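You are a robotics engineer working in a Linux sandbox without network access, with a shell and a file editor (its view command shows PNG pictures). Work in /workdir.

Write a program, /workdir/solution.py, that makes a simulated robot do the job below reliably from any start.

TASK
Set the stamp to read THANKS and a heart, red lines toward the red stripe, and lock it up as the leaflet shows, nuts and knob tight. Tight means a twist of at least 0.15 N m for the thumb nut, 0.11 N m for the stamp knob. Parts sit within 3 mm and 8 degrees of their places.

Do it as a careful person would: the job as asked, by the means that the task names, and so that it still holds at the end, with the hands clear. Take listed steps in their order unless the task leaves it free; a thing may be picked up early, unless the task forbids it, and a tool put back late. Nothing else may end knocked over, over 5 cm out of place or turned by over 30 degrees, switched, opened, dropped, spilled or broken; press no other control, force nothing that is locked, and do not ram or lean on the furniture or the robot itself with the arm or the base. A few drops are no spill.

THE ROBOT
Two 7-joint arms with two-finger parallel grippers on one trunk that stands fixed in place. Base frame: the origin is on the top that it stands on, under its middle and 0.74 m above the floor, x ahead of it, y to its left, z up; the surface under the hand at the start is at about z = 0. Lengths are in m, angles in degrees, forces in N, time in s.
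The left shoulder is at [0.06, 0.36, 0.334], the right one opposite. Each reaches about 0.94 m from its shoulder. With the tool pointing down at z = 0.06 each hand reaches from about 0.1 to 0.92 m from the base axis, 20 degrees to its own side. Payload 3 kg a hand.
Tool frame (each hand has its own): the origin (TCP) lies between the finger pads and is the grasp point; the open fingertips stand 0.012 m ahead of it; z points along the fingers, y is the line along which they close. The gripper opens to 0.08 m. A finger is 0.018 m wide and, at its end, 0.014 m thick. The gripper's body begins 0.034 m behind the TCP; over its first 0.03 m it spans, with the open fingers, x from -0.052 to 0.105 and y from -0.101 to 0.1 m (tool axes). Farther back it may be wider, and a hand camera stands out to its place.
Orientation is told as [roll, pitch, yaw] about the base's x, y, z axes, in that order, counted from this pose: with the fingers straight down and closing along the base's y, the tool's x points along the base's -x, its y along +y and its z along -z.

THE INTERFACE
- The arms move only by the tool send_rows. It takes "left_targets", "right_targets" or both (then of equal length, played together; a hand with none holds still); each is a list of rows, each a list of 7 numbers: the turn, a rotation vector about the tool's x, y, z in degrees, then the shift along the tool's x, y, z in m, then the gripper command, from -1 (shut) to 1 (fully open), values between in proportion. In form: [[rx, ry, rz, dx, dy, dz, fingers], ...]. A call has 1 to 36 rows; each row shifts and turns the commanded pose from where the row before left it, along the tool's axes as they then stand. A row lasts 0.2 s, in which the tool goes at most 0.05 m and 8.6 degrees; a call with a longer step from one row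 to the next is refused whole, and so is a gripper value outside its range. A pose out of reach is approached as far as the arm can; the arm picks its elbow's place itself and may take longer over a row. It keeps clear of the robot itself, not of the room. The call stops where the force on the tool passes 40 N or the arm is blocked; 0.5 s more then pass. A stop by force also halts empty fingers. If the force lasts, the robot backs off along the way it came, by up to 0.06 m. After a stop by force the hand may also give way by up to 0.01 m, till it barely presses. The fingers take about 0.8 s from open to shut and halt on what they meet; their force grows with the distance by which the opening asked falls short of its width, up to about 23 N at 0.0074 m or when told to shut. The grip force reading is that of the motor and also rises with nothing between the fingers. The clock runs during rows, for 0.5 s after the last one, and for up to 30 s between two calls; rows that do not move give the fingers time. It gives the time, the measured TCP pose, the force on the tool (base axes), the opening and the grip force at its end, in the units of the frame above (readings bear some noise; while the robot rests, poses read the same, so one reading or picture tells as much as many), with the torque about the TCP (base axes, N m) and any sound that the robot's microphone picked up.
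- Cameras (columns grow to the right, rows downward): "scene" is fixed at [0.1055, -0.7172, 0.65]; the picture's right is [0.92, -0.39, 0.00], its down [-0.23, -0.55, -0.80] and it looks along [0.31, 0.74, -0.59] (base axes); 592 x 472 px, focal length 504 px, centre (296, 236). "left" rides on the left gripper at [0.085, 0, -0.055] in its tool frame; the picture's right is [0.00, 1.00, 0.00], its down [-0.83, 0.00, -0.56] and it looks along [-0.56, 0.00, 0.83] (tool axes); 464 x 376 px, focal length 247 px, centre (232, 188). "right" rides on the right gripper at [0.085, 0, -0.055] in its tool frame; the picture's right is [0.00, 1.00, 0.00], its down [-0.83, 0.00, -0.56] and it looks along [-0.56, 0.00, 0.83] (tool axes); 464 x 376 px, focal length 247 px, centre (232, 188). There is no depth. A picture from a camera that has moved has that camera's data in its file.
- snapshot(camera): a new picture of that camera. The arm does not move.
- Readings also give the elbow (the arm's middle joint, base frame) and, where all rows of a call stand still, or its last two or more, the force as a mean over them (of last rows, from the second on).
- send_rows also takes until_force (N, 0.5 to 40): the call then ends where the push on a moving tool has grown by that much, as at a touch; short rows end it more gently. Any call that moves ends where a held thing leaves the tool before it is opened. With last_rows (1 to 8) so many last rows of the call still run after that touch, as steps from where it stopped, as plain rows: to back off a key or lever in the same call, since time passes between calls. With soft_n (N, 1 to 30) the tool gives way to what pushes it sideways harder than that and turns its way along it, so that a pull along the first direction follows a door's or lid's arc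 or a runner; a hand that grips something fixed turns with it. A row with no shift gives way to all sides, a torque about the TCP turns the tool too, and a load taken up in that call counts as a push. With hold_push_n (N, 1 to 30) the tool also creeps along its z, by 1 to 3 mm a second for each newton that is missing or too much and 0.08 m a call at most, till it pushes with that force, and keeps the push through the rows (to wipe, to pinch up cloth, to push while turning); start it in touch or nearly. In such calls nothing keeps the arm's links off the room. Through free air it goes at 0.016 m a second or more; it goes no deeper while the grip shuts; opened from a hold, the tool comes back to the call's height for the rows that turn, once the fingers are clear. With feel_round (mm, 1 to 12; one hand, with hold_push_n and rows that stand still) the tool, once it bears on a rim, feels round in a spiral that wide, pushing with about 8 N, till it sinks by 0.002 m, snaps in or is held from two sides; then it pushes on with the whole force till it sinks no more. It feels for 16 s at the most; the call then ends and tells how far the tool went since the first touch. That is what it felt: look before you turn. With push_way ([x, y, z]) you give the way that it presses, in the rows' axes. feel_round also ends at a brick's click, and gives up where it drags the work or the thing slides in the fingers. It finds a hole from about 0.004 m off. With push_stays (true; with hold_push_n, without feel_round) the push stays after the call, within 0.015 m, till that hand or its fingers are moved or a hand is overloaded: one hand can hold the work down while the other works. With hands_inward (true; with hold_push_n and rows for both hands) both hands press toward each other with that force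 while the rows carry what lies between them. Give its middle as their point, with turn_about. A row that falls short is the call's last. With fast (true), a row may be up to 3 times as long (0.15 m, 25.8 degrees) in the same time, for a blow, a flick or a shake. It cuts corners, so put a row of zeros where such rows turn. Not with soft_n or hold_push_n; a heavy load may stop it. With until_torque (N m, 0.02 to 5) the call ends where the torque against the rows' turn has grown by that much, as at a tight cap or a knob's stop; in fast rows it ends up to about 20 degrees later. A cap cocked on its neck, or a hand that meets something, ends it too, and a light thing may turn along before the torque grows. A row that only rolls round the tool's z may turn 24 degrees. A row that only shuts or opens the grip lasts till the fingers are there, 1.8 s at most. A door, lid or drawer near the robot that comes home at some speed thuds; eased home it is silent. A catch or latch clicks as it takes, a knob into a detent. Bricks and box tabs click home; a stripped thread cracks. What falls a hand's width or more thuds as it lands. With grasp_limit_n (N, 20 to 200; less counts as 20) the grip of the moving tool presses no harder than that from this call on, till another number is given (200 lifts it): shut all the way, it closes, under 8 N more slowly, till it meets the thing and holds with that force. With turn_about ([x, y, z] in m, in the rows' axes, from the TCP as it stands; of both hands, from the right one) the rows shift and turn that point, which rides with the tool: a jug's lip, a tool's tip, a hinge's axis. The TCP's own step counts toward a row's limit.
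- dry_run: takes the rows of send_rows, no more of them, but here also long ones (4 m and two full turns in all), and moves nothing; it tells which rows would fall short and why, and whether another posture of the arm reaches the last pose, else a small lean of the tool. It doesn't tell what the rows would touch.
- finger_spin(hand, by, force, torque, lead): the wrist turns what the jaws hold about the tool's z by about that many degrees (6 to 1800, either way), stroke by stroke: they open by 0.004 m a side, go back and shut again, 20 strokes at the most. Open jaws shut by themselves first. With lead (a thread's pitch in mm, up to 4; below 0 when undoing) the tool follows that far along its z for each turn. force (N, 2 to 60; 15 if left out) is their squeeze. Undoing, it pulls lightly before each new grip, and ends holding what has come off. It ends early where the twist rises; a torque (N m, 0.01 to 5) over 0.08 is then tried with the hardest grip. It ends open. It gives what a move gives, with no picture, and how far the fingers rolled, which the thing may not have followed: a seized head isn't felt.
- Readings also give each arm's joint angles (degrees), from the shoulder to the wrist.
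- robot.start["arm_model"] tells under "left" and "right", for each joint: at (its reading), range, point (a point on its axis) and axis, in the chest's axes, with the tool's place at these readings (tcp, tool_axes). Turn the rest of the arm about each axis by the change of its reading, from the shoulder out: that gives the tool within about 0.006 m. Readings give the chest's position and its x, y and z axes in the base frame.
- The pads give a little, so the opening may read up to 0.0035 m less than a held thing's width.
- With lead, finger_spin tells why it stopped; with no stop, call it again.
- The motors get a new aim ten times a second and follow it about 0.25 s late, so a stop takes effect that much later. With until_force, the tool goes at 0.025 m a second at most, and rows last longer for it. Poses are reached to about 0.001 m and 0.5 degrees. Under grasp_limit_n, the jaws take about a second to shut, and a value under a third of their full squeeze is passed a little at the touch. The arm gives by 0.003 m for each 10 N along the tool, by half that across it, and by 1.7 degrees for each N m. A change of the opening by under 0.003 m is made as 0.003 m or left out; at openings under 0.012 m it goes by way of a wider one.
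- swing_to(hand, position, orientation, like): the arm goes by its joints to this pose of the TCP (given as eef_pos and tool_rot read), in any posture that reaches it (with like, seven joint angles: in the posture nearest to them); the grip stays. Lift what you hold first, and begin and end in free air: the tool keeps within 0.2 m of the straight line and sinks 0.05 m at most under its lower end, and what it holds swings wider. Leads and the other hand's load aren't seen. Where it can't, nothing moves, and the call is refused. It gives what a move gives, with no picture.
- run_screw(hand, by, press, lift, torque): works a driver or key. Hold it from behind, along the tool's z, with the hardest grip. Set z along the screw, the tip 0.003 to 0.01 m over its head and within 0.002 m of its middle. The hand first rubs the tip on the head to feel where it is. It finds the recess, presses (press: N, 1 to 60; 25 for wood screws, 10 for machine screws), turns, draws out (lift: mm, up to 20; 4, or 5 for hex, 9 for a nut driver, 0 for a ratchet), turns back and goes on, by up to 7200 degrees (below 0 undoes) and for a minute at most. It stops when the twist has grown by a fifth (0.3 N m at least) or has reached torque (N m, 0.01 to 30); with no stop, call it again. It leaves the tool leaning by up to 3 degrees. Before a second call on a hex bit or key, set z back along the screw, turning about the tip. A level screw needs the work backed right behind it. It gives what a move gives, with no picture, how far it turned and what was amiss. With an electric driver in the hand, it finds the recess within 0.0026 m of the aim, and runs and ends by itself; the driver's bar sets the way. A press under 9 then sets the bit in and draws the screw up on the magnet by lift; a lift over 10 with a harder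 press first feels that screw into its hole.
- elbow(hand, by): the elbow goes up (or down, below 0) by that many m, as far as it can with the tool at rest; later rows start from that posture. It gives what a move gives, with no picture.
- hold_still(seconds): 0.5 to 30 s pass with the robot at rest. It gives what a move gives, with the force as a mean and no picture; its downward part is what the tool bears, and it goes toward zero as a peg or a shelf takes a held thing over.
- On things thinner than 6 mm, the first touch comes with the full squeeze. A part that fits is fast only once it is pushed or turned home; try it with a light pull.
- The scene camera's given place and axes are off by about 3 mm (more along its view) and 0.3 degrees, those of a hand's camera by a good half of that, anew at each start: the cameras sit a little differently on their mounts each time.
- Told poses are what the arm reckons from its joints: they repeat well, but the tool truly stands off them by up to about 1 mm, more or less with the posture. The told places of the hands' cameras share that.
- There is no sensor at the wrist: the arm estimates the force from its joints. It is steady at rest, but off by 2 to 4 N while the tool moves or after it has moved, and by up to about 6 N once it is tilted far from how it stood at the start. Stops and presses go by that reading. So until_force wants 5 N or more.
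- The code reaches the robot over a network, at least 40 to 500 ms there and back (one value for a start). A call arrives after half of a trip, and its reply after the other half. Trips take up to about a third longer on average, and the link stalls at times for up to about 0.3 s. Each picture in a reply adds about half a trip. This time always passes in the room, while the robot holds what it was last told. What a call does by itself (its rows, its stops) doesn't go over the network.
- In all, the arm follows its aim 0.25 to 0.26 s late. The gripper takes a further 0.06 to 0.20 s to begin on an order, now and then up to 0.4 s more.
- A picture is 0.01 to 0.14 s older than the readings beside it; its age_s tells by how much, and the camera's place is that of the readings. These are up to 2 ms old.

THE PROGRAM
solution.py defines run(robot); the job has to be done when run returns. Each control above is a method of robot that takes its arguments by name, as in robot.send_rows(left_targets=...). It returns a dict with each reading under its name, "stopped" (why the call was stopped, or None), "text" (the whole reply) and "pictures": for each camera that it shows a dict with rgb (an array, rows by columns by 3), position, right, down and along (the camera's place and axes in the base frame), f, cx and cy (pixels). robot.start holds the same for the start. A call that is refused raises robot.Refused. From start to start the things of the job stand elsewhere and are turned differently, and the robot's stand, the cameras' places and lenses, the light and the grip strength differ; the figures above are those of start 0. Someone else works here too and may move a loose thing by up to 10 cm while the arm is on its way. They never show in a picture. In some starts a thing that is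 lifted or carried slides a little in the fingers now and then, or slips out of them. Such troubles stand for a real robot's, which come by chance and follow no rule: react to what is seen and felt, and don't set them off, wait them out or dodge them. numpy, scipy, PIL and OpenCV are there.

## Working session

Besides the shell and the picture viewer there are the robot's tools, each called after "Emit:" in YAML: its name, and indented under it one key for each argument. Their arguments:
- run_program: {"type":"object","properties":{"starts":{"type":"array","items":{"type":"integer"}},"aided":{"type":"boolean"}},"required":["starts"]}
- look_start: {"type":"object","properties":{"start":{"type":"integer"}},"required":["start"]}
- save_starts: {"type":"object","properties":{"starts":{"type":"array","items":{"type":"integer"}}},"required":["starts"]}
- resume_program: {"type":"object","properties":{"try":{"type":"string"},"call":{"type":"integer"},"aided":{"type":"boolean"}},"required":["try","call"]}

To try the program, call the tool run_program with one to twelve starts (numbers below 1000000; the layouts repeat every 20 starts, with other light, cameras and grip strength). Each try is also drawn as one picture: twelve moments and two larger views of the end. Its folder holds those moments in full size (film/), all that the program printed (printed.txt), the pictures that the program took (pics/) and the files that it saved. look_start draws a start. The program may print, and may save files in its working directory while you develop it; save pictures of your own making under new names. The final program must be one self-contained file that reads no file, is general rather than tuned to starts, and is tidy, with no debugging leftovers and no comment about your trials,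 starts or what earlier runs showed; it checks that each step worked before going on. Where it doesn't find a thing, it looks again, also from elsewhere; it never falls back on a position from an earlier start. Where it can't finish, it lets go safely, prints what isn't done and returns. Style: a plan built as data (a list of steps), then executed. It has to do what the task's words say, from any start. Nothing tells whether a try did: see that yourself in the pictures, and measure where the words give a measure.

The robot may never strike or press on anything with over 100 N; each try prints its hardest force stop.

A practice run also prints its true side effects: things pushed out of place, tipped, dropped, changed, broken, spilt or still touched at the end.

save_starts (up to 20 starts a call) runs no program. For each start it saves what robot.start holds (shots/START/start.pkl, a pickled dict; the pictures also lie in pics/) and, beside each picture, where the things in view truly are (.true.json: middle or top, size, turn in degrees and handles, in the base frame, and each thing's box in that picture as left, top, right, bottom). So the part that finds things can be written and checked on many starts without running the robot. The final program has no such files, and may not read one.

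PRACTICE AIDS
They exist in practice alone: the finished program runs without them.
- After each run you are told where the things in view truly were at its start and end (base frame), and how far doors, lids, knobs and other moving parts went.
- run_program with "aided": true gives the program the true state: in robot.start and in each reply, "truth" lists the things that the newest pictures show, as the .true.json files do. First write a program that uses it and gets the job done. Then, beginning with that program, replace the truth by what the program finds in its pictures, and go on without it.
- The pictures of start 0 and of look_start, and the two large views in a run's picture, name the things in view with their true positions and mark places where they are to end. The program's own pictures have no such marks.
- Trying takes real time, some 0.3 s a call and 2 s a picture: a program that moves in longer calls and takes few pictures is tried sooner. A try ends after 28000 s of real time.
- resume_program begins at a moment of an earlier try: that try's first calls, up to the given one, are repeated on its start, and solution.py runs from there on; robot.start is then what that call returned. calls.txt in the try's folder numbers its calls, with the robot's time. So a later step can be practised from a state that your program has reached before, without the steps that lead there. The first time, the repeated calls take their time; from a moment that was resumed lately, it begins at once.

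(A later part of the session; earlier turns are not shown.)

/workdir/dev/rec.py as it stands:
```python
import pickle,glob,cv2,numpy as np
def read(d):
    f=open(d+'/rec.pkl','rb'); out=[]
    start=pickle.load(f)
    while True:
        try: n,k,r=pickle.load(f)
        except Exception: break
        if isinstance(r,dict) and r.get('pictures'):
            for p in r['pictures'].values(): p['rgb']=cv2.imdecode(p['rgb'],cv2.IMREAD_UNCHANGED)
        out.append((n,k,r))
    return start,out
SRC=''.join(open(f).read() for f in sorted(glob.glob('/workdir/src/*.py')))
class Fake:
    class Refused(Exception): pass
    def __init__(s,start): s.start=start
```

```bash
cd /workdir && cat src/h_bench.py src/i_plan.py
```

```text
# ---------------------------------------------------------------- what lies where

BOARD_TOP = 0.006
# The fixtures in the frame's axes: x runs the way the stamp reads, y away from the stripe.
BOARD = box((-380, -190, -6), (380, 130, 0))
RESTS = [box((x - 4, 31, 0), (x + 4, 60, 10)) for x in (185, 305)]
BRACKETS = [box((x - 10, -27, 0), (x + 10, 27, 12)) for x in (-99, 99)]
BARS = ([box((-102, y - 6.25, 0), (102, y + 6.25, 14)) for y in (-13.75, 13.75)]
        + [box((a + 7.5, -8, 0), (b - 7.5, 8, 14)) for a, b in zip([-109.5, *WINDOWS], [*WINDOWS, 109.5])])
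LEAFLET = box((-220, -4, 0), (220, 30, 300)).moved(pose((0, 0.143, -0.006), rot(0, -27)))
WALL = box((-900, 340, -6), (900, 400, 900))
UNSEEN_ROOM = [MAST, box((120, -900, 0), (900, 900, 90)), box((480, -900, 0), (900, 900, 290)),
               box((680, -900, 0), (900, 900, 900))]


@dataclass(eq=False)
class Thing:
    shape: Shape
    at: np.ndarray
    doubt: float = 1.0
    glyph: str = None
    sharpness: float = 0.0
    is_loose: bool = True
    last_view: View = None

    @property
    def middle(self):
        return apply(self.at, self.shape.middle)

    @property
    def solids(self):
        return self.shape.placed(self.at)


class Plan:
    """A view redrawn as a plan of the surface under the camera."""

    def __init__(self, view, level, step):
        reach = 1.35 * (view.eye[2] - level)
        steps = np.arange(-reach, reach, step)
        offsets = np.dstack([*np.meshgrid(steps, steps), np.zeros((len(steps),) * 2)])
        self.view, self.level, self.step = view, level, step
        self.points = offsets + (*view.eye[:2], level)
        self.pixels = view.project(self.points)
        self.shown = (self.of(view.free) > 3) & (np.linalg.norm(offsets, axis=2) < reach)

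    def of(self, image):
        return sample(image, self.pixels)

    def covered(self, solids):
        """The cells that some solids hide, with a rim of 3 mm."""
        mask, eye = np.zeros(self.shown.shape, np.uint8), self.view.eye
        for solid in solids:
            rays = solid.corners - eye
            cells = (eye + rays * (self.level - eye[2]) / np.minimum(rays[:, 2:], -0.02) - self.points[0, 0]) / self.step
            cv2.fillConvexPoly(mask, cv2.convexHull(np.int32(cells[:, :2].round())), 1)
        return ndimage.binary_dilation(mask, iterations=round(0.003 / self.step))


def towards(eye, point, height):
    """The point at some height on the line from an eye through a point."""
    return eye + (point - eye) * (height - eye[2]) / (point[2] - eye[2])


def apart(shape, a, b):
    """The mean distance between a part's points in two poses."""
    return np.linalg.norm(apply(a, shape.skin) - apply(b, shape.skin), axis=1).mean()


def coloured(shape, view, points):
    """Which points have the part's colour."""
    pixels = view.project(points)
    red, blue, light = (sample(image, pixels) for image in (view.redness, view.blueness, view.lightness))
    if shape is KNOB:
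        return (red > 0.24) & (blue > -0.52) & (light < -0.6)
    if shape is BLOCK:
        return (red > -0.03) & ((blue > -0.58) | (light < -1.1))
    return (red > -0.05) & (blue < -0.48)


def looks_like(shape, at, view):
    """Whether the part's colour fills a fitted outline; of the clear plate, the stud's."""
    body = PLATE.solids[1] if shape is PLATE else max(shape.solids, key=lambda solid: solid.half.prod())
    points = apply(at @ body.at, lattice(-0.5 * body.half, 0.5 * body.half, 0.003))
    points = points[view.shows(points)]
    return len(points) > 0 and coloured(shape, view, points).mean() > 0.45


class Bench:
    """The frame, the fixtures round it and the loose things, as last seen."""

    def __init__(self):
        self.frame = None
        self.things = []

    def fixed(self, solids):
        return [solid.moved(self.frame) for solid in solids]

    def low_solids(self, things):
        return self.fixed([BOARD, *RESTS, *BRACKETS, *BARS, *FRAME.solids[1:]]) + [s for thing in things for s in thing.solids]

    def solids(self, without=None):
        if self.frame is None:
            return UNSEEN_ROOM
        others = [thing for thing in self.things if thing is not without]
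        return [MAST] + self.fixed([LEAFLET, WALL]) + self.low_solids(others)

    def obstacles(self, without):
        """The solids that stand on the board and round it."""
        return [solid for solid in self.solids(without) if solid.at[2, 3] > BOARD_TOP]

    def bearers(self, shape, without=None):
        """The solids on which a part may come to lie."""
        return self.low_solids(thing for thing in self.things if thing is not without
                               and (PLATE in (shape, thing.shape) or not thing.is_loose))

    def screens(self, without=None):
        """The solids that can hide something."""
        return self.low_solids([]) + self.opaque(without)

    def opaque(self, without=None):
        return [solid for thing in self.things if thing is not without for solid in thing.solids[thing.shape.is_clear:]]

    # -- the frame

    def find_frame(self, view):
        """Looks for the red stripe, and for the frame along it."""
        plan = Plan(view, BOARD_TOP + 0.014, 0.001)
        patches, count = ndimage.label((plan.of(view.redness) > 0.55) & plan.shown)
        for index in range(1, count + 1):
            points = plan.points[patches == index]
            middle = points.mean(0)
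            along = np.linalg.svd(points - middle, full_matrices=False)[2][0]
            if not 0.11 < np.ptp(points @ along) < 0.13:
                continue
            guesses = [pose(middle, rot(2, heading(along) + turn)) @ pose((0, 0.0165, -0.014)) for turn in (0, 180)]
            at, support = search(FRAME, guesses, view, 0.003, leeway((3, 3, 0.1), (0.01, 0.01, 2)))
            if support > 0.6:
                self.frame = at
                return

    def refit_frame(self, view, place):
        """Measures the frame anew, so that it is right at the given place in its own axes."""
        at, support = search(FRAME, [self.frame], view, 0.003, leeway((3, 3, 0.7), (0.3, 0.3, 0.7)), self.opaque())
        if support < 0.3:
            raise Setback("the frame is not to be seen in its place")
        level = pose(self.frame[:3, 3], rot(2, heading(at[:3, 0])))
        self.frame = shifted(level, (apply(at, place) - apply(level, place)) * (1, 1, 0))

    def stud_offset(self, view):
        """How far the stud of the plate, which has some play, stands off the frame's middle."""
        expected = self.frame @ pose((0, 0, 0.03))
        at, support = search(KNOB_STUD, [expected], view, 0.002, leeway((1, 1, 0.05), 0.01))
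        offset = (at - expected)[:3, 3] * (1, 1, 0)
        return offset if support > 0.5 and np.linalg.norm(offset) < 0.0025 else np.zeros(3)

    # -- resting poses

    def settled(self, shape, at, eye, without=None):
        """A pose eased into a natural rest, and along the line of sight to a likely height."""
        up = at[2, :3]
        lean = min(shape.tilts, key=lambda degrees: abs(degrees - tilt(at)))
        bearing = 90 * round(heading(up) / 90) if shape is BLOCK else heading(up)
        ease = pose(shape.middle, turn_onto(rot(2, bearing) @ rot(1, lean) @ UP, up)) @ pose(-shape.middle)
        if apart(shape, at @ ease, at) < 0.0014:
            at = at @ ease
        skin = apply(at, shape.skin)
        least = (floor(self.fixed([BOARD]), skin, -0.0025) - skin[:, 2]).max()
        most = (floor(self.bearers(shape, without), skin, 0.0025) - skin[:, 2]).max()
        sight = eye - apply(at, shape.middle)
        return shifted(at, sight * min(least, most, key=abs) / max(sight[2], 0.5 * np.linalg.norm(sight)))

    def rests_of_plate(self, stud, eye, yaws, without):
        """Poses of the plate with its stud seen at a place, borne by whatever is under it."""
        underside, solids = PLATE.skin[PLATE.skin[:, 2] < 0.001], self.bearers(PLATE, without)
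        poses = []
        for yaw, grow in itertools.product(yaws, (-0.002, 0.002)):
            flat = pose(stud * (1, 1, 0), rot(2, yaw))
            heights = floor(solids, apply(flat, underside), grow)
            faces = ConvexHull(np.vstack([underside + heights[:, None] * UP, -UP])).equations
            face = min(faces[faces[:, 2] > 0.1], key=lambda face: -face[3] / face[2])
            at = flat @ pose(-face[3] / face[2] * UP, turn_onto(UP, face[:3]))
            middle = apply(at, PLATE.middle)
            at = shifted(at, towards(eye, stud, middle[2]) - middle)
            if not poses or apart(PLATE, at, poses[-1]) > 0.001:
                poses.append(at)
        return poses

    def rests(self, shape, spot, eye, without):
        """Poses in which a part may rest, seen at a spot."""
        if shape is PLATE:
            return self.rests_of_plate(spot, eye, range(0, 180, 3), without)
        poses, under = [], spot + lattice((-0.01, -0.01, 0), (0.01, 0.01, 0), 0.02)
        for level, lean in itertools.product({*floor(self.bearers(shape, without), under).round(3)}, shape.tilts):
            yaws = range(0, 360, 15) if lean % 180 else range(0, 90, 15) if shape is BLOCK else [0]
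            middle = towards(eye, spot, apply(shape.resting(level * UP, lean, 0), shape.middle)[2])
            poses += [shape.resting(np.r_[middle[:2], level], lean, yaw) for yaw in yaws]
        return poses

    # -- finding and following things

    def spots(self, view):
        """Places that stand out from their surroundings and that nothing known explains."""
        plan = Plan(view, 0.015, 0.0015)
        nearest = ndimage.distance_transform_edt(~plan.shown, return_distances=False, return_indices=True)
        colours = plan.of(np.dstack([view.lightness, 2 * view.redness, 2 * view.blueness]))[tuple(nearest)]
        usual = (cv2.medianBlur(np.uint8(np.clip(50 * colours + 150, 0, 255)), 45) - 150.0) / 50
        known = self.fixed([LEAFLET, *RESTS, *BRACKETS]) + self.opaque()
        bare_frame = plan.covered(self.fixed(FRAME.solids)) & (colours[..., 2] > -0.36)
        unknown = plan.shown & ~plan.covered(known) & ~bare_frame
        oddness = blurred(np.minimum(np.linalg.norm(colours - usual, axis=2), 1) * unknown, 3.5)
        peaks = (oddness == ndimage.maximum_filter(oddness, 13)) & (oddness > 0.15)
        return plan.points[peaks][np.argsort(-oddness[peaks])]

    def fitted(self, shape, guesses, view, reach, without):
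        """The best resting pose near some guesses, and its support: 0 if it can't be the part."""
        screens, tipping = self.screens(without), 0.3 if shape is PLATE else 3
        at, _ = search(shape, guesses, view, reach, leeway((5, 5, 0.5), (tipping, tipping, 8)), screens)
        at = self.settled(shape, at, view.eye, without)
        at, support = fit(shape, at, view, leeway((3, 3, 0.1), (0.1, 0.1, 5)), screens, (2, 1.2))
        core = apply(at, (shape.middle + shape.skin) / 2)
        is_real = (Trace(view, shape, at, screens).share > 0.4 and looks_like(shape, at, view)
                   and clearance(screens, core).min() > -0.001)
        return at, support if is_real else 0.0

    def identified(self, spot, view, without=None):
        """The part that best explains a spot, with its pose and support."""
        around = spot + np.array(list(itertools.product(range(-14, 15, 2), range(-14, 15, 2), [0]))) / 1000
        best = None, None, 0.0
        for shape, cells, reach in ((BLOCK, 20, 0.016), (NUT, 30, 0.012), (KNOB, 40, 0.02), (PLATE, 6, 0.005)):
            if coloured(shape, view, around).sum() >= cells:
                at, support = self.fitted(shape, self.rests(shape, spot, view.eye, without), view, reach, without)
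                if support > max(shape.enough, best[2]):
                    best = shape, at, support
        return best

    def record(self, thing, at, view):
        """Takes a sighting, unless a better one of the thing in the same place is known."""
        thing.last_view, doubt = view, view.doubt(apply(at, thing.shape.middle))
        if apart(thing.shape, at, thing.at) > 1.5 * max(doubt, thing.doubt):
            thing.doubt, thing.sharpness = 1.0, 0.0
        reading = read_label(view, at, self.screens(thing)) if thing.shape is BLOCK else None
        if reading and reading[2] > 0.7 * thing.sharpness:
            thing.glyph, quarters, thing.sharpness = reading
            at, thing.at = at @ quarters, thing.at @ quarters
        if doubt < 1.2 * thing.doubt:
            thing.at, thing.doubt = at, doubt

    def follow(self, thing, view):
        """Fits a known thing anew where a view shows its place, and forgets it if it is gone."""
        shape, guesses = thing.shape, [thing.at]
        share, doubt = Trace(view, shape, thing.at, self.screens(thing)).share, view.doubt(thing.middle)
        if share < 0.45 or doubt > 0.0045:
            return
        if shape is PLATE:
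            guesses = self.rests_of_plate(thing.middle, view.eye, [heading(thing.at[:3, 0])], thing)
        at, support = self.fitted(shape, guesses, view, 0.004, thing)
        if support < 0.75:
            other, other_at, other_support = self.identified(thing.middle, view, thing)
            if other_support > support + 0.06:
                at, support = other_at, other_support
                thing.shape, thing.at, thing.doubt, thing.sharpness = other, at, 1.0, 0.0
        if support > thing.shape.enough - 0.1:
            self.record(thing, at, view)
        elif share > 0.75:
            self.things.remove(thing)

    def notice(self, view):
        """Brings what is known up to date with a view."""
        if self.frame is None:
            self.find_frame(view)
        if self.frame is None:
            return
        for thing in [thing for thing in self.things if thing.is_loose]:
            self.follow(thing, view)
        for spot in self.spots(view):
            if view.shows(spot[None], self.opaque())[0]:
                shape, at, _ = self.identified(spot, view)
                if shape:
                    self.things.append(Thing(shape, at))
                    self.record(self.things[-1], at, view)


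# ---------------------------------------------------------------- the plan

@dataclass
class Step:
    """A part and its place in the frame's axes."""
    title: str
    shape: Shape
    place: tuple
    entry: float
    glyph: str = None
    thread: float = 0.0
    torque: float = 0.0

    def suits(self, thing):
        return thing.shape is self.shape and (self.glyph is None or thing.glyph == self.glyph)


# entry: how far above its place the part first meets the stamp; thread: how far it then screws down.
PLAN = [
    *(Step(f"set the {glyph} block", BLOCK, (x / 1000, 0, 0), entry=0.014, glyph=glyph)
      for glyph, x in zip([*"THANKS", HEART], WINDOWS)),
    Step("lay the plate over the studs", PLATE, (0, 0, 0.03), entry=0.015),
    *(Step(f"tighten the {side} thumb nut", NUT, (x / 1000, 0, 0.042), entry=0.003, thread=0.006, torque=0.24)
      for side, x in zip(("left", "right"), STUDS)),
    Step("tighten the knob", KNOB, (0, 0, 0.044), entry=0.003, thread=0.006, torque=0.2)]
```

```bash
cd /workdir && cat src/j_grips.py
```

```text
# ---------------------------------------------------------------- choosing grips and places

@dataclass
class Purchase:
    """Where the TCP goes on a part's axis, upright and upside down, its width there, and how much higher will do."""
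    height: float
    inverted: float
    width: float
    lift: float


GRIPS = {BLOCK: Purchase(0.029, 0.016, 0.018, 0.008), NUT: Purchase(0.011, 0.002, 0.0236, 0.007),
         KNOB: Purchase(0.034, 0.028, 0.034, 0.004), PLATE: Purchase(0.008, 0.0, 0.036, 0.007)}
OPEN = 0.08
HOVER = 0.05
LEAST_ROOM = 0.001
PITCHES = (-46, 62)
LONGEST_DROP = 0.016
SEATING_LEAN = 16


@dataclass
class Reach:
    """A pose of the tool, with the posture in which an arm comes to it."""
    cost: float
    tool: np.ndarray
    opening: float = OPEN
    arm: Arm = None
    posture: np.ndarray = None
    width: float = 0.0
    skew: float = 0.0
    is_seat: bool = False


def hand_room(tool, opening, solids):
    return clearance(solids, apply(tool, hand_points(opening)), 0.02).min()


def reached(arm, options, solids, rise, near=None, enough=4):
    """The best of some tool poses that an arm can come down to from above, or None."""
    found = []
    for option in sorted(options, key=lambda option: option.cost):
        if hand_room(option.tool, option.opening, solids) < LEAST_ROOM:
            continue
        tools = [shifted(option.tool, rise * UP), option.tool] if rise else [option.tool]
        posture, strain = arm.posture(tools, solids, near)
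        if posture is not None:
            found.append(replace(option, cost=option.cost + strain, arm=arm, posture=posture))
        if len(found) == enough:
            break
    return min(found, key=lambda reach: reach.cost, default=None)


def viewpoints(mount, point, distance, side, solids):
    """Tool poses whose camera sees a point from about the given side."""
    options = []
    for yaw, pitch in itertools.product(range(-180, 180, 30), range(-16, 65, 10)):
        tool = tool_pose((0, 0, 0), yaw, pitch)
        camera = tool @ mount
        sight = unit(camera[:3, 2] - 0.12 * camera[:3, 1])
        tool, off = shifted(tool, point - camera[:3, 3] - distance * sight), angle(-sight, side)
        if off < 28 and hand_room(tool, OPEN, solids) > 0.012:
            options.append(Reach(off / 25 + abs(pitch) / 60 + abs(yaw) / 360, tool))
    return options


def closing_lines(thing):
    """Level lines along which the fingers can close on a thing: (direction, grip point, width, pitches)."""
    purchase, axes, lean = GRIPS[thing.shape], thing.at[:3, :3].T, tilt(thing.at)
    point = apply(thing.at, (purchase.inverted if lean > 135 else purchase.height) * UP)
    pitches = range(-45, 56, 5) if lean > 20 else range(-20, 31, 10)
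    if thing.shape is PLATE:
        lines = [axes[1]]
    elif thing.shape is BLOCK:
        lines = [axis for axis in axes[:2] if abs(axis[2]) < 0.5]
    elif 6 < lean < 174:
        lines = [np.cross(axes[2], UP)]
    else:
        lines = rot(2, np.arange(0, 180, 22.5))[:, 0]
    ways = [(line, point, purchase.width, pitches) for line in lines]
    if thing.shape is BLOCK and abs(lean - 90) < 20:
        ways.append((axes[2], thing.middle + 0.003 * UP, 0.03, [0]))
    return ways


def grips(thing, solids, skews=(0,)):
    """The grips on a thing that leave the hand clear, the most natural first.

    Fingers that close askew turn the thing square to them.
    """
    found, lifts = [], np.arange(0, GRIPS[thing.shape].lift + 0.0005, 0.001)
    for (line, point, width, pitches), side, skew in itertools.product(closing_lines(thing), (-90, 90), skews):
        yaw = wrap(heading(line) + side + skew)
        for pitch, spare in itertools.product(pitches, (0.024, 0.016) if skew else (0.014, 0.006)):
            tool = tool_pose(point, yaw, pitch)
            hand = apply(tool, hand_points(width + spare))
            clear = lifts[clearance(solids, hand + lifts[:, None, None] * UP, 0.01).min(1) > LEAST_ROOM + 0.0003]
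            if len(clear) and not (found and np.allclose(found[-1].tool, shifted(tool, clear[0] * UP))):
                cost = abs(pitch) / 12 + abs(yaw) / 360 + abs(skew) / 10 + 150 * clear[0] + 60 * max(0, 0.014 - spare)
                found.append(Reach(cost, shifted(tool, clear[0] * UP), width + spare, width=width, skew=skew))
    return sorted(found, key=lambda grip: grip.cost)


def pinched(thing, tool):
    """A thing's pose in the tool's axes once the fingers have squared and centred it."""
    hold = inverse(tool) @ thing.at
    axes = hold[:3, :3].T
    if thing.shape is BLOCK:
        line = axes[np.abs(axes[:, 1]).argmax()]
        hold = pose(turn=turn_onto(line, line * (0, 1, 0))) @ hold
    else:
        line = axes[0 if thing.shape is PLATE else 2]
        hold = pose(turn=turn_onto(line, line * (1, 0, 1))) @ hold
    return shifted(hold, -apply(hold, thing.shape.middle) * (0, 1, 0))


def measured_hold(shape, hold, view, screens, is_lifted):
    """A held part's pose in the tool's axes as a view shows it, and its support.

    One view tells little of depth. So the part is taken to be at the height where it rested till
    it is lifted, and then to stay put or slide straight down, unless something else fits far better.
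    """
    closing = view.tool[:3, 1]
    level = unit(np.cross(UP, closing))
    axes = np.column_stack([level, closing, np.cross(level, closing)])
    sideways, rolling, pivoting = (1.0, 5.0, 2.0) if shape is PLATE else (0.4, 1.0, 0.4)

    def best(offsets, along, down, pivoting, handicap):
        prior = leeway((along, sideways, down), (rolling, pivoting, 0.7), axes)
        guesses = [nudged(view.tool @ hold, np.r_[axes @ (x, 0, z), np.radians(pitch) * closing]) for x, z, pitch in offsets]
        at, support = max((fit(shape, at, view, prior, screens, (4, 2.5, 1.2), margin=0) for at in guesses),
                          key=lambda pair: pair[1])
        return support - handicap, support, inverse(view.tool) @ at

    fits = [best(itertools.product((0, -0.003, 0.003), (0, 0.003, 0.006), (0, -10, 10)), 1.0, 1.0, 3.0, 0.25)]
    if is_lifted:
        fits += [best([(0, 0, 0)], 0.15, 0.15, pivoting, 0.0),
                 best([(0, z, 0) for z in (0.001, 0.003, 0.005, 0.008)], 0.1, 1.5, pivoting, 0.03)]
    else:
        fits += [best([(x, 0, 0) for x in (0, -0.002, 0.002)], 2.0, 0.1, pivoting, 0.0)]
    _, support, hold = max(fits, key=lambda entry: entry[0])
    return hold, support


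def seats(step, frame, hold, opening):
    """Tool poses that put a held part in its place."""
    turns = {BLOCK: [0], PLATE: [0, 180]}.get(step.shape, range(0, 360, 30))
    tools = [frame @ pose(step.place, rot(2, turn)) @ inverse(hold) for turn in turns]
    lean = angle(tools[0][:3, 2], -UP)
    opening = min(opening, GRIPS[step.shape].width + 0.007)
    return [Reach(lean / 8, tool, opening, is_seat=True) for tool in tools if lean < SEATING_LEAN]


def free_spots(bench, thing):
    """Some open spots on the board near a thing, with their costs."""
    grid = np.array(list(itertools.product(range(-330, 331, 20), range(-150, 91, 20), [0]))) / 1000
    spots = apply(bench.frame, grid)
    room = np.min([solid.distance(spots + 0.008 * UP) for solid in bench.obstacles(thing)], axis=0)
    far = np.linalg.norm((spots - thing.middle)[:, :2], axis=1)
    costs = 3 * far + 40 * np.maximum(0, 0.08 - room) + 10 * np.maximum(0, np.abs(spots[:, 1]) - 0.28)
    chosen = []
    for index in np.argsort(costs):
        if all(np.linalg.norm(spots[index] - other) > 0.07 for other, _ in chosen) and len(chosen) < 8:
            chosen.append((spots[index], costs[index]))
    return chosen


def free_places(bench, thing, lean, spots):
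    """Poses in which a thing would rest on the board, clear of all else, with their costs."""
    places, board, obstacles = [], bench.fixed([BOARD]), bench.obstacles(thing)
    for (spot, cost), bearing in itertools.product(spots, range(0, 360, 30)):
        at = thing.shape.resting(spot, lean, bearing)
        outline = apply(at, thing.shape.skin[::3])
        if clearance(obstacles, outline, 0.03, table=False).min() > 0.02 and floor(board, outline).min() > 0:
            places.append((at, cost))
    return places


def set_downs(shape, lean, places, hold, opening):
    """Tool poses that set a held part down in one of some poses with the given tilt."""
    axis, pointer = DOWNWARD @ hold[:3, 2], 2 if lean else 0
    if abs(axis[1]) > 0.7:
        pitches = [0] if lean == 90 else []
    else:
        pitches = {wrap(side * lean - np.degrees(np.arctan2(axis[0], axis[2]))) for side in (-1, 1)}
    options = []
    for pitch in pitches:
        tool = tool_pose((0, 0, 0), 0, pitch)
        held = tool @ hold
        foot = np.r_[apply(held, shape.middle)[:2], apply(held, shape.skin)[:, 2].min()]
        drop = max(0.0, foot[2] + 0.0005 - apply(tool, hand_points(opening))[:, 2].min())
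        if not PITCHES[0] < pitch < PITCHES[1] or drop > (LONGEST_DROP if lean else 0.001):
            continue
        for at, cost in places:
            spot = np.r_[apply(at, shape.middle)[:2], BOARD_TOP + 0.001 + drop]
            turn = rot(2, heading(at[:3, pointer]) - heading(held[:3, pointer]))
            options.append(Reach(cost + abs(pitch) / 12 + 300 * drop, pose(spot, turn) @ shifted(tool, -foot), opening))
    return options


def transfers(arms, thing, destination, others, skews=(0,)):
    """The grips from which an arm can bring a thing to a destination; the cost is that of both ends."""
    solids = others + thing.solids
    for grip in grips(thing, solids, skews):
        targets = destination(pinched(thing, grip.tool), grip.opening)
        for arm in arms if targets else []:
            take = reached(arm, [grip], solids, HOVER, arm.joints)
            give = take and reached(arm, targets, others, HOVER, take.posture, enough=3)
            if give:
                yield replace(take, cost=take.cost + give.cost)


def destinations(arms, bench, thing, step):
    """Where a thing may go, the best first; each is a function from its hold to tool poses.

    A thing that can't go to its place is stood up on an open spot; if that can't be done at once,
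    it is laid down where a hand can get at it better.
    """
    shape, spots, others = thing.shape, free_spots(bench, thing), bench.solids(thing)

    def can_be_raised(at, lean):
        spot = [(np.r_[apply(at, shape.middle)[:2], BOARD_TOP], 0)]
        ways = (partial(set_downs, shape, less, free_places(bench, thing, less, spot)) for less in shape.tilts if less < lean)
        return any(any(transfers(arms, Thing(shape, at), way, others)) for way in ways)

    @cache
    def places(lean, is_choosy):
        every = free_places(bench, thing, lean, spots)
        return list(itertools.islice((place for place in every if can_be_raised(place[0], lean)), 6)) if is_choosy else every

    def to_board(lean, is_choosy, hold, opening):
        return set_downs(shape, lean, places(lean, is_choosy), hold, opening)

    def to_place(hold, opening):
        is_known = step.suits(thing) and (thing.sharpness or not step.glyph)
        return seats(step, bench.frame, hold, opening) if is_known else []

    leans = sorted({min(lean, 90) for lean in shape.tilts if lean})
    return [to_place, partial(to_board, 0, False)] + [
        partial(to_board, lean, is_choosy) for is_choosy in (True, False) for lean in leans]
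```

```bash
cd /workdir && cat src/k_job.py
```

```text
# ---------------------------------------------------------------- doing the job

FAR, CLOSE = 0.26, 0.16
FIRST_LOOKS = [(0.33, 0.0), (0.3, 0.15), (0.3, -0.15), (0.3, 0.3), (0.3, -0.3), (0.38, 0.07), (0.38, -0.07)]
# Where the camera is aimed, in the frame's axes: over the board, and then all round it.
SURVEY = [(0, -0.13), (-0.19, -0.13), (-0.38, -0.13), (-0.38, 0.05), (-0.19, 0.05),
          (0, 0.05), (0.19, 0.05), (0.38, 0.05), (0.38, -0.13), (0.19, -0.13)]
WIDER_SURVEY = list(itertools.product((-0.57, -0.45, -0.28, -0.1, 0.1, 0.28, 0.45, 0.57), (-0.22, -0.04, 0.13)))
ATTEMPTS = 16


class Job:
    """Carries out the plan with one arm at a time, while the other is parked."""

    def __init__(self, robot):
        readings = dict(robot.start)
        self.arms = [Arm(robot, name, readings) for name in ("left", "right")]
        self.arms[0].other, self.arms[1].other = self.arms[::-1]
        self.bench = Bench()
        self.arm = self.held = self.hold = self.grip = self.last_place = None
        self.destinations = []

    # -- moving and looking

    def park(self):
        if self.arm:
            self.arm.travel(PARKED, self.bench.solids())
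            self.arm = None

    def go(self, reach, rise=0.0):
        if self.arm is not reach.arm:
            self.park()
            self.arm = reach.arm
        self.arm.travel(reach.posture, self.bench.solids(self.held), shifted(reach.tool, rise * UP))

    def best_reach(self, options_of, rise=0.0):
        """The best of the poses open to either arm; the one at work is preferred."""
        found = [reached(arm, options_of(arm), self.bench.solids(), rise, arm.joints) for arm in self.arms]
        return min(filter(None, found), key=lambda reach: reach.cost + 1.5 * (reach.arm is not self.arm), default=None)

    def look(self):
        view = self.look_at_hold() if self.held else self.arm.look()
        self.bench.notice(view)
        return view

    def look_at_hold(self, is_lifted=True):
        view = self.arm.look()
        self.check_width()
        hold, support = measured_hold(self.held.shape, self.hold, view, self.bench.screens(self.held), is_lifted)
        if support < 0.4:
            raise Setback(f"the {self.held.shape.name} is not to be made out in the fingers")
        self.carry(hold)
        return view

    def look_at(self, point, distance, side=UP):
        """Takes a view of a point, or gives None if neither camera gets there."""
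        for _ in range(2):
            reach = self.best_reach(lambda arm: viewpoints(arm.mount, point, distance, side, self.bench.solids()))
            if reach is None:
                return None
            try:
                self.go(reach)
                return self.look()
            except Setback as setback:
                print(f"looking round: {setback}")

    def survey(self):
        for self.arm in self.arms:
            self.arm.grip(OPEN)
            self.arm.rise(max(0.0, 0.33 - self.arm.tool[2, 3]))
            self.park()
        for x, y in FIRST_LOOKS:
            if self.bench.frame is None:
                self.look_at(np.array([x, y, 0.0]), 0.3)
        if self.bench.frame is None:
            raise NotFound("the frame is not to be found")
        for x, y in SURVEY:
            self.look_at(apply(self.bench.frame, (x, y, 0)), FAR)

    # -- finding parts

    def unread_blocks(self):
        return [thing for thing in self.bench.things if thing.shape is BLOCK and thing.is_loose and not thing.sharpness]

    def read_glyphs(self):
        return {thing.glyph for thing in self.bench.things if thing.shape is BLOCK and thing.sharpness}

    def searches(self, step):
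        """Ever wider ways to look for a step's part: (point, distance, side)."""
        places = [apply(self.bench.frame, (x, y, 0)) for x, y in SURVEY]
        if self.last_place is not None:
            places = [self.last_place] + sorted(places, key=lambda place: np.linalg.norm(place - self.last_place))
        places += [apply(self.bench.frame, (x, y, 0)) for x, y in WIDER_SURVEY]
        tried = []
        for place in places:
            while step.glyph and (blocks := [block for block in self.unread_blocks() if block not in tried]):
                tried.append(blocks[0])
                yield blocks[0].middle, CLOSE, unit(blocks[0].at[:3, 2] + 1.05 * UP)
            if step.glyph and self.unread_blocks() and len(self.unread_blocks()) + len(self.read_glyphs()) >= len(LABELS):
                return
            yield place, FAR, UP

    def seen_closely(self, thing):
        """Looks at a thing from close by; it is forgotten if it doesn't show."""
        self.last_place = thing.middle
        view = self.look_at(thing.middle, CLOSE) or self.look_at(thing.middle, FAR)
        if thing in self.bench.things and thing.last_view is not view:
            self.bench.things.remove(thing)
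        return thing in self.bench.things

    def find(self, step):
        """The thing that a step calls for; failing that, a block whose label can't be seen."""
        home = apply(self.bench.frame, step.place)
        for way in itertools.chain(self.searches(step), [None]):
            for _ in range(4):
                things = [thing for thing in self.bench.things if thing.is_loose and step.suits(thing)]
                thing = min(things, key=lambda thing: np.linalg.norm(thing.middle - home), default=None)
                if thing and self.seen_closely(thing) and step.suits(thing):
                    return thing
            if way:
                self.look_at(*way)
        for thing in self.unread_blocks() if step.glyph else []:
            if self.seen_closely(thing) and thing in self.unread_blocks():
                return thing
        raise NotFound(f"no {step.shape.name} for it is to be found")

    # -- taking

    def choose_grip(self, thing, step):
        """The arm and grip with which a thing gets nearest to its place."""
        self.destinations = destinations(self.arms, self.bench, thing, step)
        for skews, destination in itertools.product([(0,), (-15, 15), (-30, 30)], self.destinations):
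            ways = list(itertools.islice(transfers(self.arms, thing, destination, self.bench.solids(thing), skews), 10))
            if ways:
                return min(ways, key=lambda way: way.cost + 0.5 * (way.arm is not self.arm) + way.arm.random.uniform(0, 0.3))
        raise Setback(f"no hand gets at the {thing.shape.name}")

    def take(self, thing, step):
        planned, expected = self.choose_grip(thing, step), thing.at
        self.go(planned, HOVER)
        self.look()
        if thing not in self.bench.things or apart(thing.shape, thing.at, expected) > 0.006:
            raise Setback(f"the {thing.shape.name} is no longer where it was")
        options = [grip for grip in grips(thing, self.bench.solids(), [planned.skew]) if gap(grip.tool, planned.tool)[1] < 9]
        if not options:
            raise Setback(f"the chosen grip on the {thing.shape.name} is not clear")
        arm, self.grip = self.arm, min(options, key=lambda grip: gap(grip.tool, planned.tool)[1] + grip.cost / 10)
        arm.opening = self.grip.opening
        arm.move(shifted(self.grip.tool, HOVER * UP), rests=3)
        arm.move(shifted(self.grip.tool, 0.035 * UP), step=0.008)
        if stopped := arm.line(self.grip.tool, step=0.003, rests=1, until_force=8):
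            if gap(arm.tool, self.grip.tool)[0] > 0.003:
                raise Setback(f"the fingers do not get down to the {thing.shape.name}: {stopped}")
            arm.rise(0.001)
        arm.grip(0.0)
        if not self.grips_right():
            arm.grip(self.grip.opening)
            raise Setback(f"the fingers missed the {thing.shape.name}")
        self.held, thing.is_loose = thing, False
        self.carry(pinched(thing, arm.tool))
        self.look_at_hold(is_lifted=False)
        arm.move(shifted(arm.aim, HOVER * UP), step=0.006)

    def grips_right(self):
        return -0.0045 < self.arm.width - self.grip.width < 0.0025

    def check_width(self):
        if not self.grips_right():
            raise Setback(f"the {self.held.shape.name} has slipped")

    def carry(self, hold):
        self.hold, self.held.at = hold, self.arm.tool @ hold
        self.arm.load = apply(hold, self.held.shape.skin)

    # -- putting

    def let_go(self, opening):
        thing = self.held
        thing.at, thing.doubt, thing.is_loose = self.arm.tool @ self.hold, 0.003, True
        self.held, self.arm.load, self.last_place = None, np.zeros((0, 3)), thing.middle
        self.arm.grip(opening)

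    def withdraw(self):
        """Lifts the hand clear of everything and, if it is empty, opens it."""
        lowest = apply(self.arm.tool, np.vstack([hand_points(self.arm.width), self.arm.load]))[:, 2].min()
        tops = floor(self.bench.low_solids(t for t in self.bench.things if t is not self.held),
                     self.arm.tool[None, :3, 3], 0.01)
        self.arm.move(shifted(self.arm.aim, max(0.0, max(0.07, tops[0] + 0.025) - lowest) * UP), step=0.008)
        if not self.held:
            self.arm.grip(OPEN)

    def deliver(self, step, may_seat):
        """Takes the held thing to its place or, failing that, to an open spot; tells if it is in place."""
        self.look()
        solids = self.bench.solids(self.held)
        for destination in self.destinations[0 if may_seat else 1:]:
            reach = reached(self.arm, destination(self.hold, self.grip.opening), solids, HOVER, self.arm.joints)
            if reach:
                self.seat(step, reach) if reach.is_seat else self.set_down(reach)
                return reach.is_seat
        self.put_back()
        return False

    def set_down(self, reach):
        arm, target = self.arm, reach.tool @ self.hold
        self.go(reach, HOVER)
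        self.look()
        tool, outline = target @ inverse(self.hold), apply(target, self.held.shape.skin)
        if (hand_room(tool, reach.opening, self.bench.solids(self.held)) < 0
                or clearance(self.bench.obstacles(self.held), outline, table=False).min() < 0.005):
            raise Setback("the open spot is no longer clear")
        arm.move(shifted(tool, HOVER * UP))
        arm.move(shifted(tool, 0.008 * UP), step=0.006, until_force=10)
        if arm.line(shifted(tool, -0.001 * UP), step=0.001, rests=1, until_force=5):
            arm.rise(0.0006)
        self.let_go(reach.opening)
        self.withdraw()

    def put_back(self):
        """Sets the held thing down where it was taken from."""
        arm = self.arm
        reach = reached(arm, [replace(self.grip, opening=arm.width)], self.bench.solids(self.held), HOVER, arm.joints)
        if reach:
            self.go(reach, HOVER)
        arm.line(shifted(arm.aim, (self.grip.tool[2, 3] - arm.aim[2, 3]) * UP), step=0.002, until_force=6)
        self.let_go(self.grip.opening)
        self.withdraw()

    def seat(self, step, reach):
        """Lowers the held part into its window or onto its studs, and lets go of it there."""
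        arm, bench, tool = self.arm, self.bench, reach.tool
        place = inverse(bench.frame) @ tool @ self.hold
        self.go(reach, HOVER)
        for height in (HOVER, step.entry + 0.012):
            arm.move(shifted(tool, height * UP), step=0.008, rests=1)
            view = self.look()
            bench.refit_frame(view, step.place)
            if step.shape is KNOB:
                bench.frame = shifted(bench.frame, bench.stud_offset(view))
            tool = bench.frame @ place @ inverse(self.hold)
            if (angle(tool[:3, 2], -UP) > SEATING_LEAN + 5
                    or hand_room(tool, reach.opening, bench.solids(self.held)) < 0):
                raise Setback(f"the {step.shape.name} has slid too far in the fingers")
            if height == HOVER:
                arm.move(shifted(tool, height * UP))
        arm.move(shifted(tool, (step.entry + 0.004) * UP), step=0.004, rests=1)
        arm.line(shifted(tool, -0.001 * UP), step=0.001, rests=1, until_force=6)
        is_high = arm.tool[2, 3] > tool[2, 3] + (0.001 if step.thread else 0.003)
        if is_high or step.thread:
            arm.line(arm.aim, rests=2, hold_push_n=6, feel_round=4 if is_high else 2, push_way=(-arm.aim[2, :3]).tolist())
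        self.check_width()
        if arm.tool[2, 3] > tool[2, 3] + 0.002:
            raise Setback(f"the {step.shape.name} does not go home")
        self.let_go(reach.opening)

    def screw_down(self, step):
        """Turns a part that rests on its stud till it is tight."""
        purchase = GRIPS[step.shape]
        centre = apply(self.bench.frame, step.place) + max(0.014, purchase.height) * UP
        if np.linalg.norm(self.arm.tool[:3, 3] - centre) > 0.015:
            options = [Reach(0, tool_pose(centre, yaw), purchase.width + 0.012) for yaw in range(0, 360, 30)]
            reach = self.best_reach(lambda arm: options, HOVER)
            if reach is None:
                raise Setback(f"no hand gets at the {step.shape.name}")
            self.go(reach, HOVER)
            self.arm.grip(reach.opening)
        arm = self.arm
        arm.move(tool_pose(centre, heading(-arm.aim[:3, 0])), step=0.002, rests=1, until_force=15)
        for _ in range(8):
            stopped = arm.call("finger_spin", hand=arm.name, by=1800, lead=1.0, torque=step.torque)["stopped"]
            arm.aim, arm.opening = arm.tool, arm.width
            if stopped or arm.tool[2, 3] < centre[2] - step.thread - 0.003:
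                break
        if "torque" not in (stopped or ""):
            raise Setback(f"the {step.shape.name} does not tighten: {stopped}")

    # -- checking

    def shows_in_place(self, step, view, depths):
        """Whether a view shows a step's part in its place, screwed down by one of the depths."""
        home = self.bench.frame @ pose(step.place)
        near = [thing for thing in self.bench.things if thing.is_loose and thing.shape is step.shape
                and np.linalg.norm(thing.middle - apply(home, step.shape.middle)) < 0.012]
        screens = self.bench.screens(near[0] if near else None)
        for at in (shifted(home, -depth * UP) for depth in depths):
            seen, support = fit(step.shape, at, view, leeway(0.7, (1, 1, 2)), screens, (5, 3, 2, 1.2))
            is_there = support > 0.45 and apart(step.shape, seen, at) < 0.0025 and looks_like(step.shape, seen, view)
            if is_there and step.glyph:
                reading = read_label(view, seen, screens)
                is_there = reading is not None and reading[0] == step.glyph and reading[1][0, 0] > 0.5
            if is_there:
                self.bench.things = [thing for thing in self.bench.things if thing not in near]
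                self.bench.things.append(Thing(step.shape, at, 0.001, step.glyph, sharpness=1.0))
                return True
        return False

    def is_in_place(self, step, depths):
        """Looks at a step's place from where the hand is and, in doubt, from two other sides."""
        if self.shows_in_place(step, self.arm.look(), depths):
            return True
        middle = apply(self.bench.frame, step.place + step.shape.middle)
        for side in ((0.5, -0.3, 1), (-0.5, -0.3, 1)):
            view = self.look_at(middle, CLOSE, unit(self.bench.frame[:3, :3] @ side))
            if view and self.shows_in_place(step, view, depths):
                return True
        return False

    def may_be_in_place(self, step):
        """Whether the part was last known at its place, so that it may have stayed there."""
        return (self.last_place is not None and not self.held
                and np.linalg.norm((self.last_place - apply(self.bench.frame, step.place))[:2]) < 0.012)

    def secure(self, step):
        """Tightens a part that is in place, checks it by eye, and counts it as fixed."""
        if step.thread:
            self.screw_down(step)
        self.withdraw()
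        if not self.is_in_place(step, [step.thread]):
            raise Setback(f"the {step.shape.name} does not sit as it should")
        self.bench.things[-1].is_loose = False

    # -- whole steps

    def recover(self):
        """Gets the hand into free air after a setback, and notes a lost part."""
        if self.held and self.arm.width < self.grip.width / 2:
            self.last_place = self.arm.tool[:3, 3] * (1, 1, 0)
            self.bench.things.remove(self.held)
            self.held, self.arm.load = None, np.zeros((0, 3))
        if self.arm:
            with suppress(Setback):
                self.withdraw()

    def do(self, step):
        self.last_place, failures = None, 0
        for arm in self.arms:
            arm.dead_ends.clear()
        for _ in range(ATTEMPTS):
            try:
                if self.may_be_in_place(step) and self.is_in_place(step, np.linspace(0, step.thread, 3)):
                    return self.secure(step)
                if not self.held:
                    self.take(self.find(step), step)
                    failures = 0
                if failures > 2:
                    self.put_back()
                elif self.deliver(step, may_seat=failures < 2):
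                    return self.secure(step)
            except Setback as setback:
                print(f"{step.title}: {setback}")
                failures += 1
                self.recover()
        raise Setback("it failed too often")

    def finish(self):
        """Leaves the hands empty and clear."""
        for _ in range(3):
            try:
                if self.held:
                    self.put_back()
                return self.park()
            except Setback as setback:
                print(f"clearing the hands: {setback}")
                self.recover()


def run(robot):
    job, undone = Job(robot), list(PLAN)
    try:
        job.survey()
        while undone:
            job.do(undone[0])
            print(f"done: {undone.pop(0).title}")
    except (Setback, NotFound, robot.Refused) as reason:
        print(f"stopped: {reason}")
        print("not done: " + "; ".join(step.title for step in undone))
    job.finish()
```

```bash
cd /workdir && cat dev/dig.py | head -80; cat dev/t_refuse5.py; sed -n 1,200p dev/data.py; cat dev/state.py; cat dev/x_log.py
```

```text
import sys,re
# digest: one line per event that is out of the ordinary
for d in sys.argv[1:]:
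    print('==',d); L=open(d+'/log.txt').read().split('\n'); t=0;n=0; cur=''; line=''
    for l in L:
        m=re.match(r'  #(\d+) \S+ \S+ t(\d+)',l)
        if m: n,t=m.groups()
        if 'REFUSED' in l: line+=' REF'
        elif l.startswith('> do'): line=f'#{n} t{t} '+l[5:].replace('set the ','').replace('tighten the ','')[:12]+':'
        elif l.startswith('< choose'): m=re.search(r'(left|right) .*lean(\d+)',l); line+=f' {m[1][0].upper()}{m[2]}'
        elif 'feel_round' in l: line+=' feel'+re.search(r"feel_round': (\d)",l)[1]
        elif l.startswith('< shows_in') and 'False' in l: line+=f' ?#{n}'
        elif 'finger_spin' in l: line+=' s'
        elif l.startswith(('> set_down','> put_back')): line+=' '+l.split()[1]
        elif l.startswith('  hold support'):
            m=re.match(r'  hold support (\S+) moved \[(.*)\] (\S+)deg',l); v=[float(x) for x in m[2].split()]
            if max(map(abs,v))>1.5 or float(m[3])>3 or float(m[1])<.5: line+=f' [#{n} s{m[1]} {v[0]:.0f},{v[1]:.0f},{v[2]:.0f} {float(m[3]):.0f}d]'
        elif l.startswith('done'): print(line); line=''
        elif l.startswith(('set the','lay the','tighten the','looking round','clearing')): line+=f' !#{n} '+l.split(': ',1)[1][:48]
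        elif l.startswith(('stopped','Traceback','real time')) or 'Error' in l: print(line[:900],l[:100]); line=''
import sys; sys.path.insert(0,'dev')
import pickle,glob
from rec import *
exec(SRC)
def load(d):
    f=open(d+'/rec.pkl','rb'); R=[]
    try:
        while True: R.append(pickle.load(f))
    except Exception: return R
rows=[]
for d in sorted(glob.glob('runs/01[89]_start*')+glob.glob('runs/02[1-9]*')):
    R=load(d)
    if not R: continue
    rd=dict(R[0]); arms=[Arm(Fake(R[0]),n,rd) for n in('left','right')]; arms[0].other,arms[1].other=arms[::-1]
    for n,(name,k,r) in enumerate(R[1:],1):
        if name=='swing_to':
            a=arms[k['hand']=='right']; q0=a.joints; q1=np.array(k['like']); J=np.linspace(q0,q1,60)
            ax,og=(p[:,5] for p in a.chain.frames(J))
            up=ax[0].T@UP; tl=np.degrees(np.arccos(np.clip((ax@up)[:,2],-1,1)))
            z=ax[:,:,2]; lean=np.degrees(np.arccos(-z[:,2]))
            st=np.linspace(og[0],og[-1],60)
            rows.append((isinstance(r,str),a.width<0.07,d[5:],n,tl.max(),tl[-1],tl.max()-tl[-1],lean.max()-max(lean[0],lean[-1]),np.abs(q1-q0).max(),np.linalg.norm(og-st,axis=1).max(),min(og[0,2],og[-1,2])-og[:,2].min()))
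        if isinstance(r,dict): rd.update(r)
fmt=lambda r:' '.join(f'{x:.3f}' if isinstance(x,float) and abs(x)<1 else f'{x:.0f}' if isinstance(x,float) else str(x) for x in r[1:])
print('held run n tiltmax tiltend excess leanexcess dJ dev sink')
for r in sorted([r for r in rows if r[0]],key=lambda r:r[6]): print('REF',fmt(r))
for r in sorted([r for r in rows if not r[0] and r[1]],key=lambda r:-r[6])[:10]: print('ok ',fmt(r))
print()
for r in sorted([r for r in rows if not r[0] and r[1]],key=lambda r:-r[4])[:6]: print('ok ',fmt(r))
import sys;sys.path.insert(0,'/workdir/dev')
from rec import *
exec(SRC)
np.set_printoptions(precision=4,suppress=True,linewidth=200)
def pictures(d):
    """yields dict(pic, arm, tool, width, truth(all known so far), seen, n) for each snapshot"""
    st,calls=read(d); rd=dict(st); out=[]; known={}
    mounts={a:inverse(pose(st[a+'_eef_pos'],Rotation.from_euler('xyz',st[a+'_tool_rot'],degrees=True).as_matrix()@DOWNWARD))@told_pose(st['pictures'][a]) for a in('left','right')}
    for i,(n,k,r) in enumerate(calls):
        if not isinstance(r,dict): continue
        if n=='snapshot':
            a=k['camera']
            if a=='scene': continue
            p=r['pictures'][a]
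            out.append(dict(pic=p,arm=a,tool=pose(rd[a+'_eef_pos'],Rotation.from_euler('xyz',rd[a+'_tool_rot'],degrees=True).as_matrix()@DOWNWARD),mount=mounts[a],width=rd[a+'_width'],seen=r.get('truth',[]),n=i+1,dir=d))
        else: rd.update(r)
    return st,out
def overlay(view,items,centre=None,half=.03,sz=400,margin=2.5):
    uv=view.project(np.array(centre)); d=(np.array(centre)-view.eye)@view.camera[:3,2]; r=half*view.focal/max(d,.01); k=sz/2/r
    M=np.array([[k,0,sz/2-uv[0]*k+.5*k-.5],[0,k,sz/2-uv[1]*k+.5*k-.5]])
    im=cv2.warpAffine(view.rgb,M,(sz,sz),flags=cv2.INTER_CUBIC)
    im=np.clip(im*(225/max(np.percentile(im,99),.2)),0,255).astype(np.uint8)[:,:,::-1].copy()
    col=[(0,255,255),(255,255,0),(255,0,255),(0,255,0),(255,0,0),(0,0,255)]
    for it in items:
        t=Trace(view,it[0],it[1],it[2] if len(it)>2 else (),margin)
        for p,c in zip((t.pixels-uv)*k+sz/2-.5,t.cues): cv2.circle(im,(int(p[0]*8),int(p[1]*8)),10,col[c],-1,cv2.LINE_AA,3)
    return im
def sheet(tiles,cols,name='v.png'):
    tiles=list(tiles)
    while len(tiles)%cols: tiles.append(np.zeros_like(tiles[0]))
    cv2.imwrite('/workdir/'+name,np.vstack([np.hstack(tiles[i:i+cols]) for i in range(0,len(tiles),cols)]))
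def label(im,t): cv2.putText(im,t,(3,14),0,.45,(255,255,255),1,cv2.LINE_AA); return im
def calibrated(ps,verbose=False):
    mounts={}
    for a in('left','right'):
        Q=[P for P in ps if P['arm']==a and P['width']>.07][:3]
        if not Q: continue
        offs=[]
        for P in Q:
            v=View(P['pic'],P['tool'],P['mount'],P['width']); sh=pads_shape(P['width'])
            at,s=search(sh,[shifted(v.tool,d*v.camera[:3,2]) for d in np.arange(-.01,.0101,.0005)],v,.005,leeway(4,.001),level=False,margin=0)
            offs.append(np.r_[(inverse(v.tool)@at)[:3,3],s/1000])
        if verbose: print(Q[0]['dir'][-7:],a,(np.array(offs)*1000).round(2).tolist())
        mounts[a]=shifted(Q[0]['mount'],-np.median(offs,0)[:3])
    for P in ps: P['view']=View(P['pic'],P['tool'],mounts.get(P['arm'],P['mount']),P['width'])
    return ps
def truth_of(st,ps):
    K={}
    for t in st.get('truth',[])+[t for P in ps for t in P['seen']]: K.setdefault(t['name']+(str(round(t['centre'][1],1)) if 'nut' in t['name'] else ''),t)
    return K
def true_pose(t):
    c=t['centre']; z=t['foot_top_z'][0]
    return pose((c[0],c[1],z),rot(2,t['yaw']))
def frame_pose(st,ps): return true_pose(truth_of(st,ps)['stamp frame'])
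def inview(v,c,m=25):
    c=np.array(c); return (c-v.eye)@v.camera[:3,2]>0 and sample(v.free,v.project(c[None]))[0]>m
def state(name,n):
    S=pickle.load(open(f'/tmp/state_{name}_{n}.pkl','rb')); job=Job(Fake(S['start'])); job.arms[0].readings.update(S['readings']); SH={s.name:s for s in(BLOCK,NUT,KNOB,PLATE)}
    for a,m in zip(job.arms,S['mounts']): a.mount=m; a.aim=a.tool; job.arm=a if a.name==S['arm'] else job.arm
    job.bench.frame=S['frame']; job.bench.things=[Thing(**dict(t,shape=SH[t['shape']])) for t in S['things']]
    if S['held'] is not None: job.held=job.bench.things[S['held']]; job.carry(S['hold'])
    return job
"""state.py SRC RUN N... : replays and pickles the bench before call N+1"""
import sys,glob,pickle;sys.path.insert(0,'/workdir/dev')
from rec import read
src,d=sys.argv[1:3]; stops=list(map(int,sys.argv[3:]))
exec(''.join(open(f).read() for f in sorted(glob.glob(src+'/*.py'))))
class End(BaseException): pass
def dump(n):
    pickle.dump(dict(start=R.start,readings={k:v for k,v in job.arms[0].readings.items() if k!='pictures'},frame=job.bench.frame,mounts=[a.mount for a in job.arms],arm=job.arm and job.arm.name,
      things=[dict(shape=t.shape.name,at=t.at,doubt=t.doubt,glyph=t.glyph,sharpness=t.sharpness,is_loose=t.is_loose) for t in job.bench.things],held=job.held and job.bench.things.index(job.held),hold=job.hold),open(f'/tmp/state_{d.split("/")[-1]}_{n}.pkl','wb'))
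    sys.stderr.write(f'{n}: '+' '.join(f"{t.glyph or t.shape.name}@{t.middle.round(3).tolist()}t{tilt(t.at):.0f}".replace(' ','') for t in job.bench.things if t.is_loose)+'\n')
class Replay:
    class Refused(Exception): pass
    def __init__(s,d): s.start,s.calls=read(d); s.n=0
    def __getattr__(s,name):
        def f(**k):
            if s.n in stops: dump(s.n)
            if s.n>=min(len(s.calls),max(stops)): raise End
            n,kk,r=s.calls[s.n]; s.n+=1
            if n!=name: print('diverged at',s.n); raise End
            if isinstance(r,str): raise s.Refused(r)
            s.last=r; return r
        return f
R=Replay(d); job=Job(R); Job=lambda r:job
try: run(R)
except End: pass


# ======== development logging
import time as _t2
def _truth(job,thing):
    T=[t for t in job.arms[0].robot.last.get('truth',[]) if thing.shape.name in t['name'] and not 'frame' in t['name']]
    t=min(T,key=lambda t:np.linalg.norm(thing.middle-t['centre']),default=None)
    if t is None: return ''
    e=(thing.middle-t['centre'])*1000
    return f"| {t['name']} err(tool) {(e@job.arm.tool[:3,:3]).round(1)} tilt {tilt(thing.at):.1f}/{t['tilt']} yaw {heading(thing.at[:3,0]):.1f}/{t['yaw']}"
def _wrap(cls,name,after=None):
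    f=getattr(cls,name)
    def g(self,*a,**k):
        t=_t2.process_time()
        if not after: print('>',name,*[getattr(x,'title',None) or getattr(getattr(x,'shape',None),'name','') for x in a])
        r=f(self,*a,**k)
        if after: print(f'< {name} cpu{_t2.process_time()-t:.1f}',after(self,r,*a))
        return r
    setattr(cls,name,g)
def _desc(t): return f"{t.glyph or t.shape.name}@{t.middle.round(3).tolist()}t{tilt(t.at):.0f}".replace(' ','')
for _n in('take','seat','set_down','put_back','screw_down','secure','recover','do'): _wrap(Job,_n)
_wrap(Job,'shows_in_place',lambda s,r,*a:r)
_wrap(Bench,'stud_offset',lambda s,r,*a:(r*1000).round(1))
_wrap(Job,'survey',lambda s,r:' '.join(map(_desc,s.bench.things))+f' frame {s.bench.frame[:3,3]}')
_wrap(Job,'find',lambda s,r,st:_desc(r)+_truth(s,r))
_wrap(Job,'choose_grip',lambda s,r,*a:f"{r.arm.name} cost{r.cost:.1f} open{r.opening:.3f} z{r.tool[2,3]:.4f} lean{angle(r.tool[:3,2],-UP):.0f}")
_wrap(Job,'look',lambda s,r:f"n{len(s.bench.things)}")
_wrap(Job,'look_at_hold',lambda s,r:f"{(s.hold[:3,3]*1000).round(1)} ax{np.degrees(np.arcsin(s.hold[:2,2])).round(1)} {_truth(s,s.held)}")
_wrap(Bench,'refit_frame',lambda s,r,*a:f"{s.frame[:3,3]} {heading(s.frame[:3,0]):.2f}")
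_mh=measured_hold
def measured_hold(*a):
    h,s=_mh(*a); print(f'  hold support {s:.2f} moved {((h-a[1])[:3,3]*1000).round(1)} {gap(h,a[1])[1]:.1f}deg'); return h,s
```

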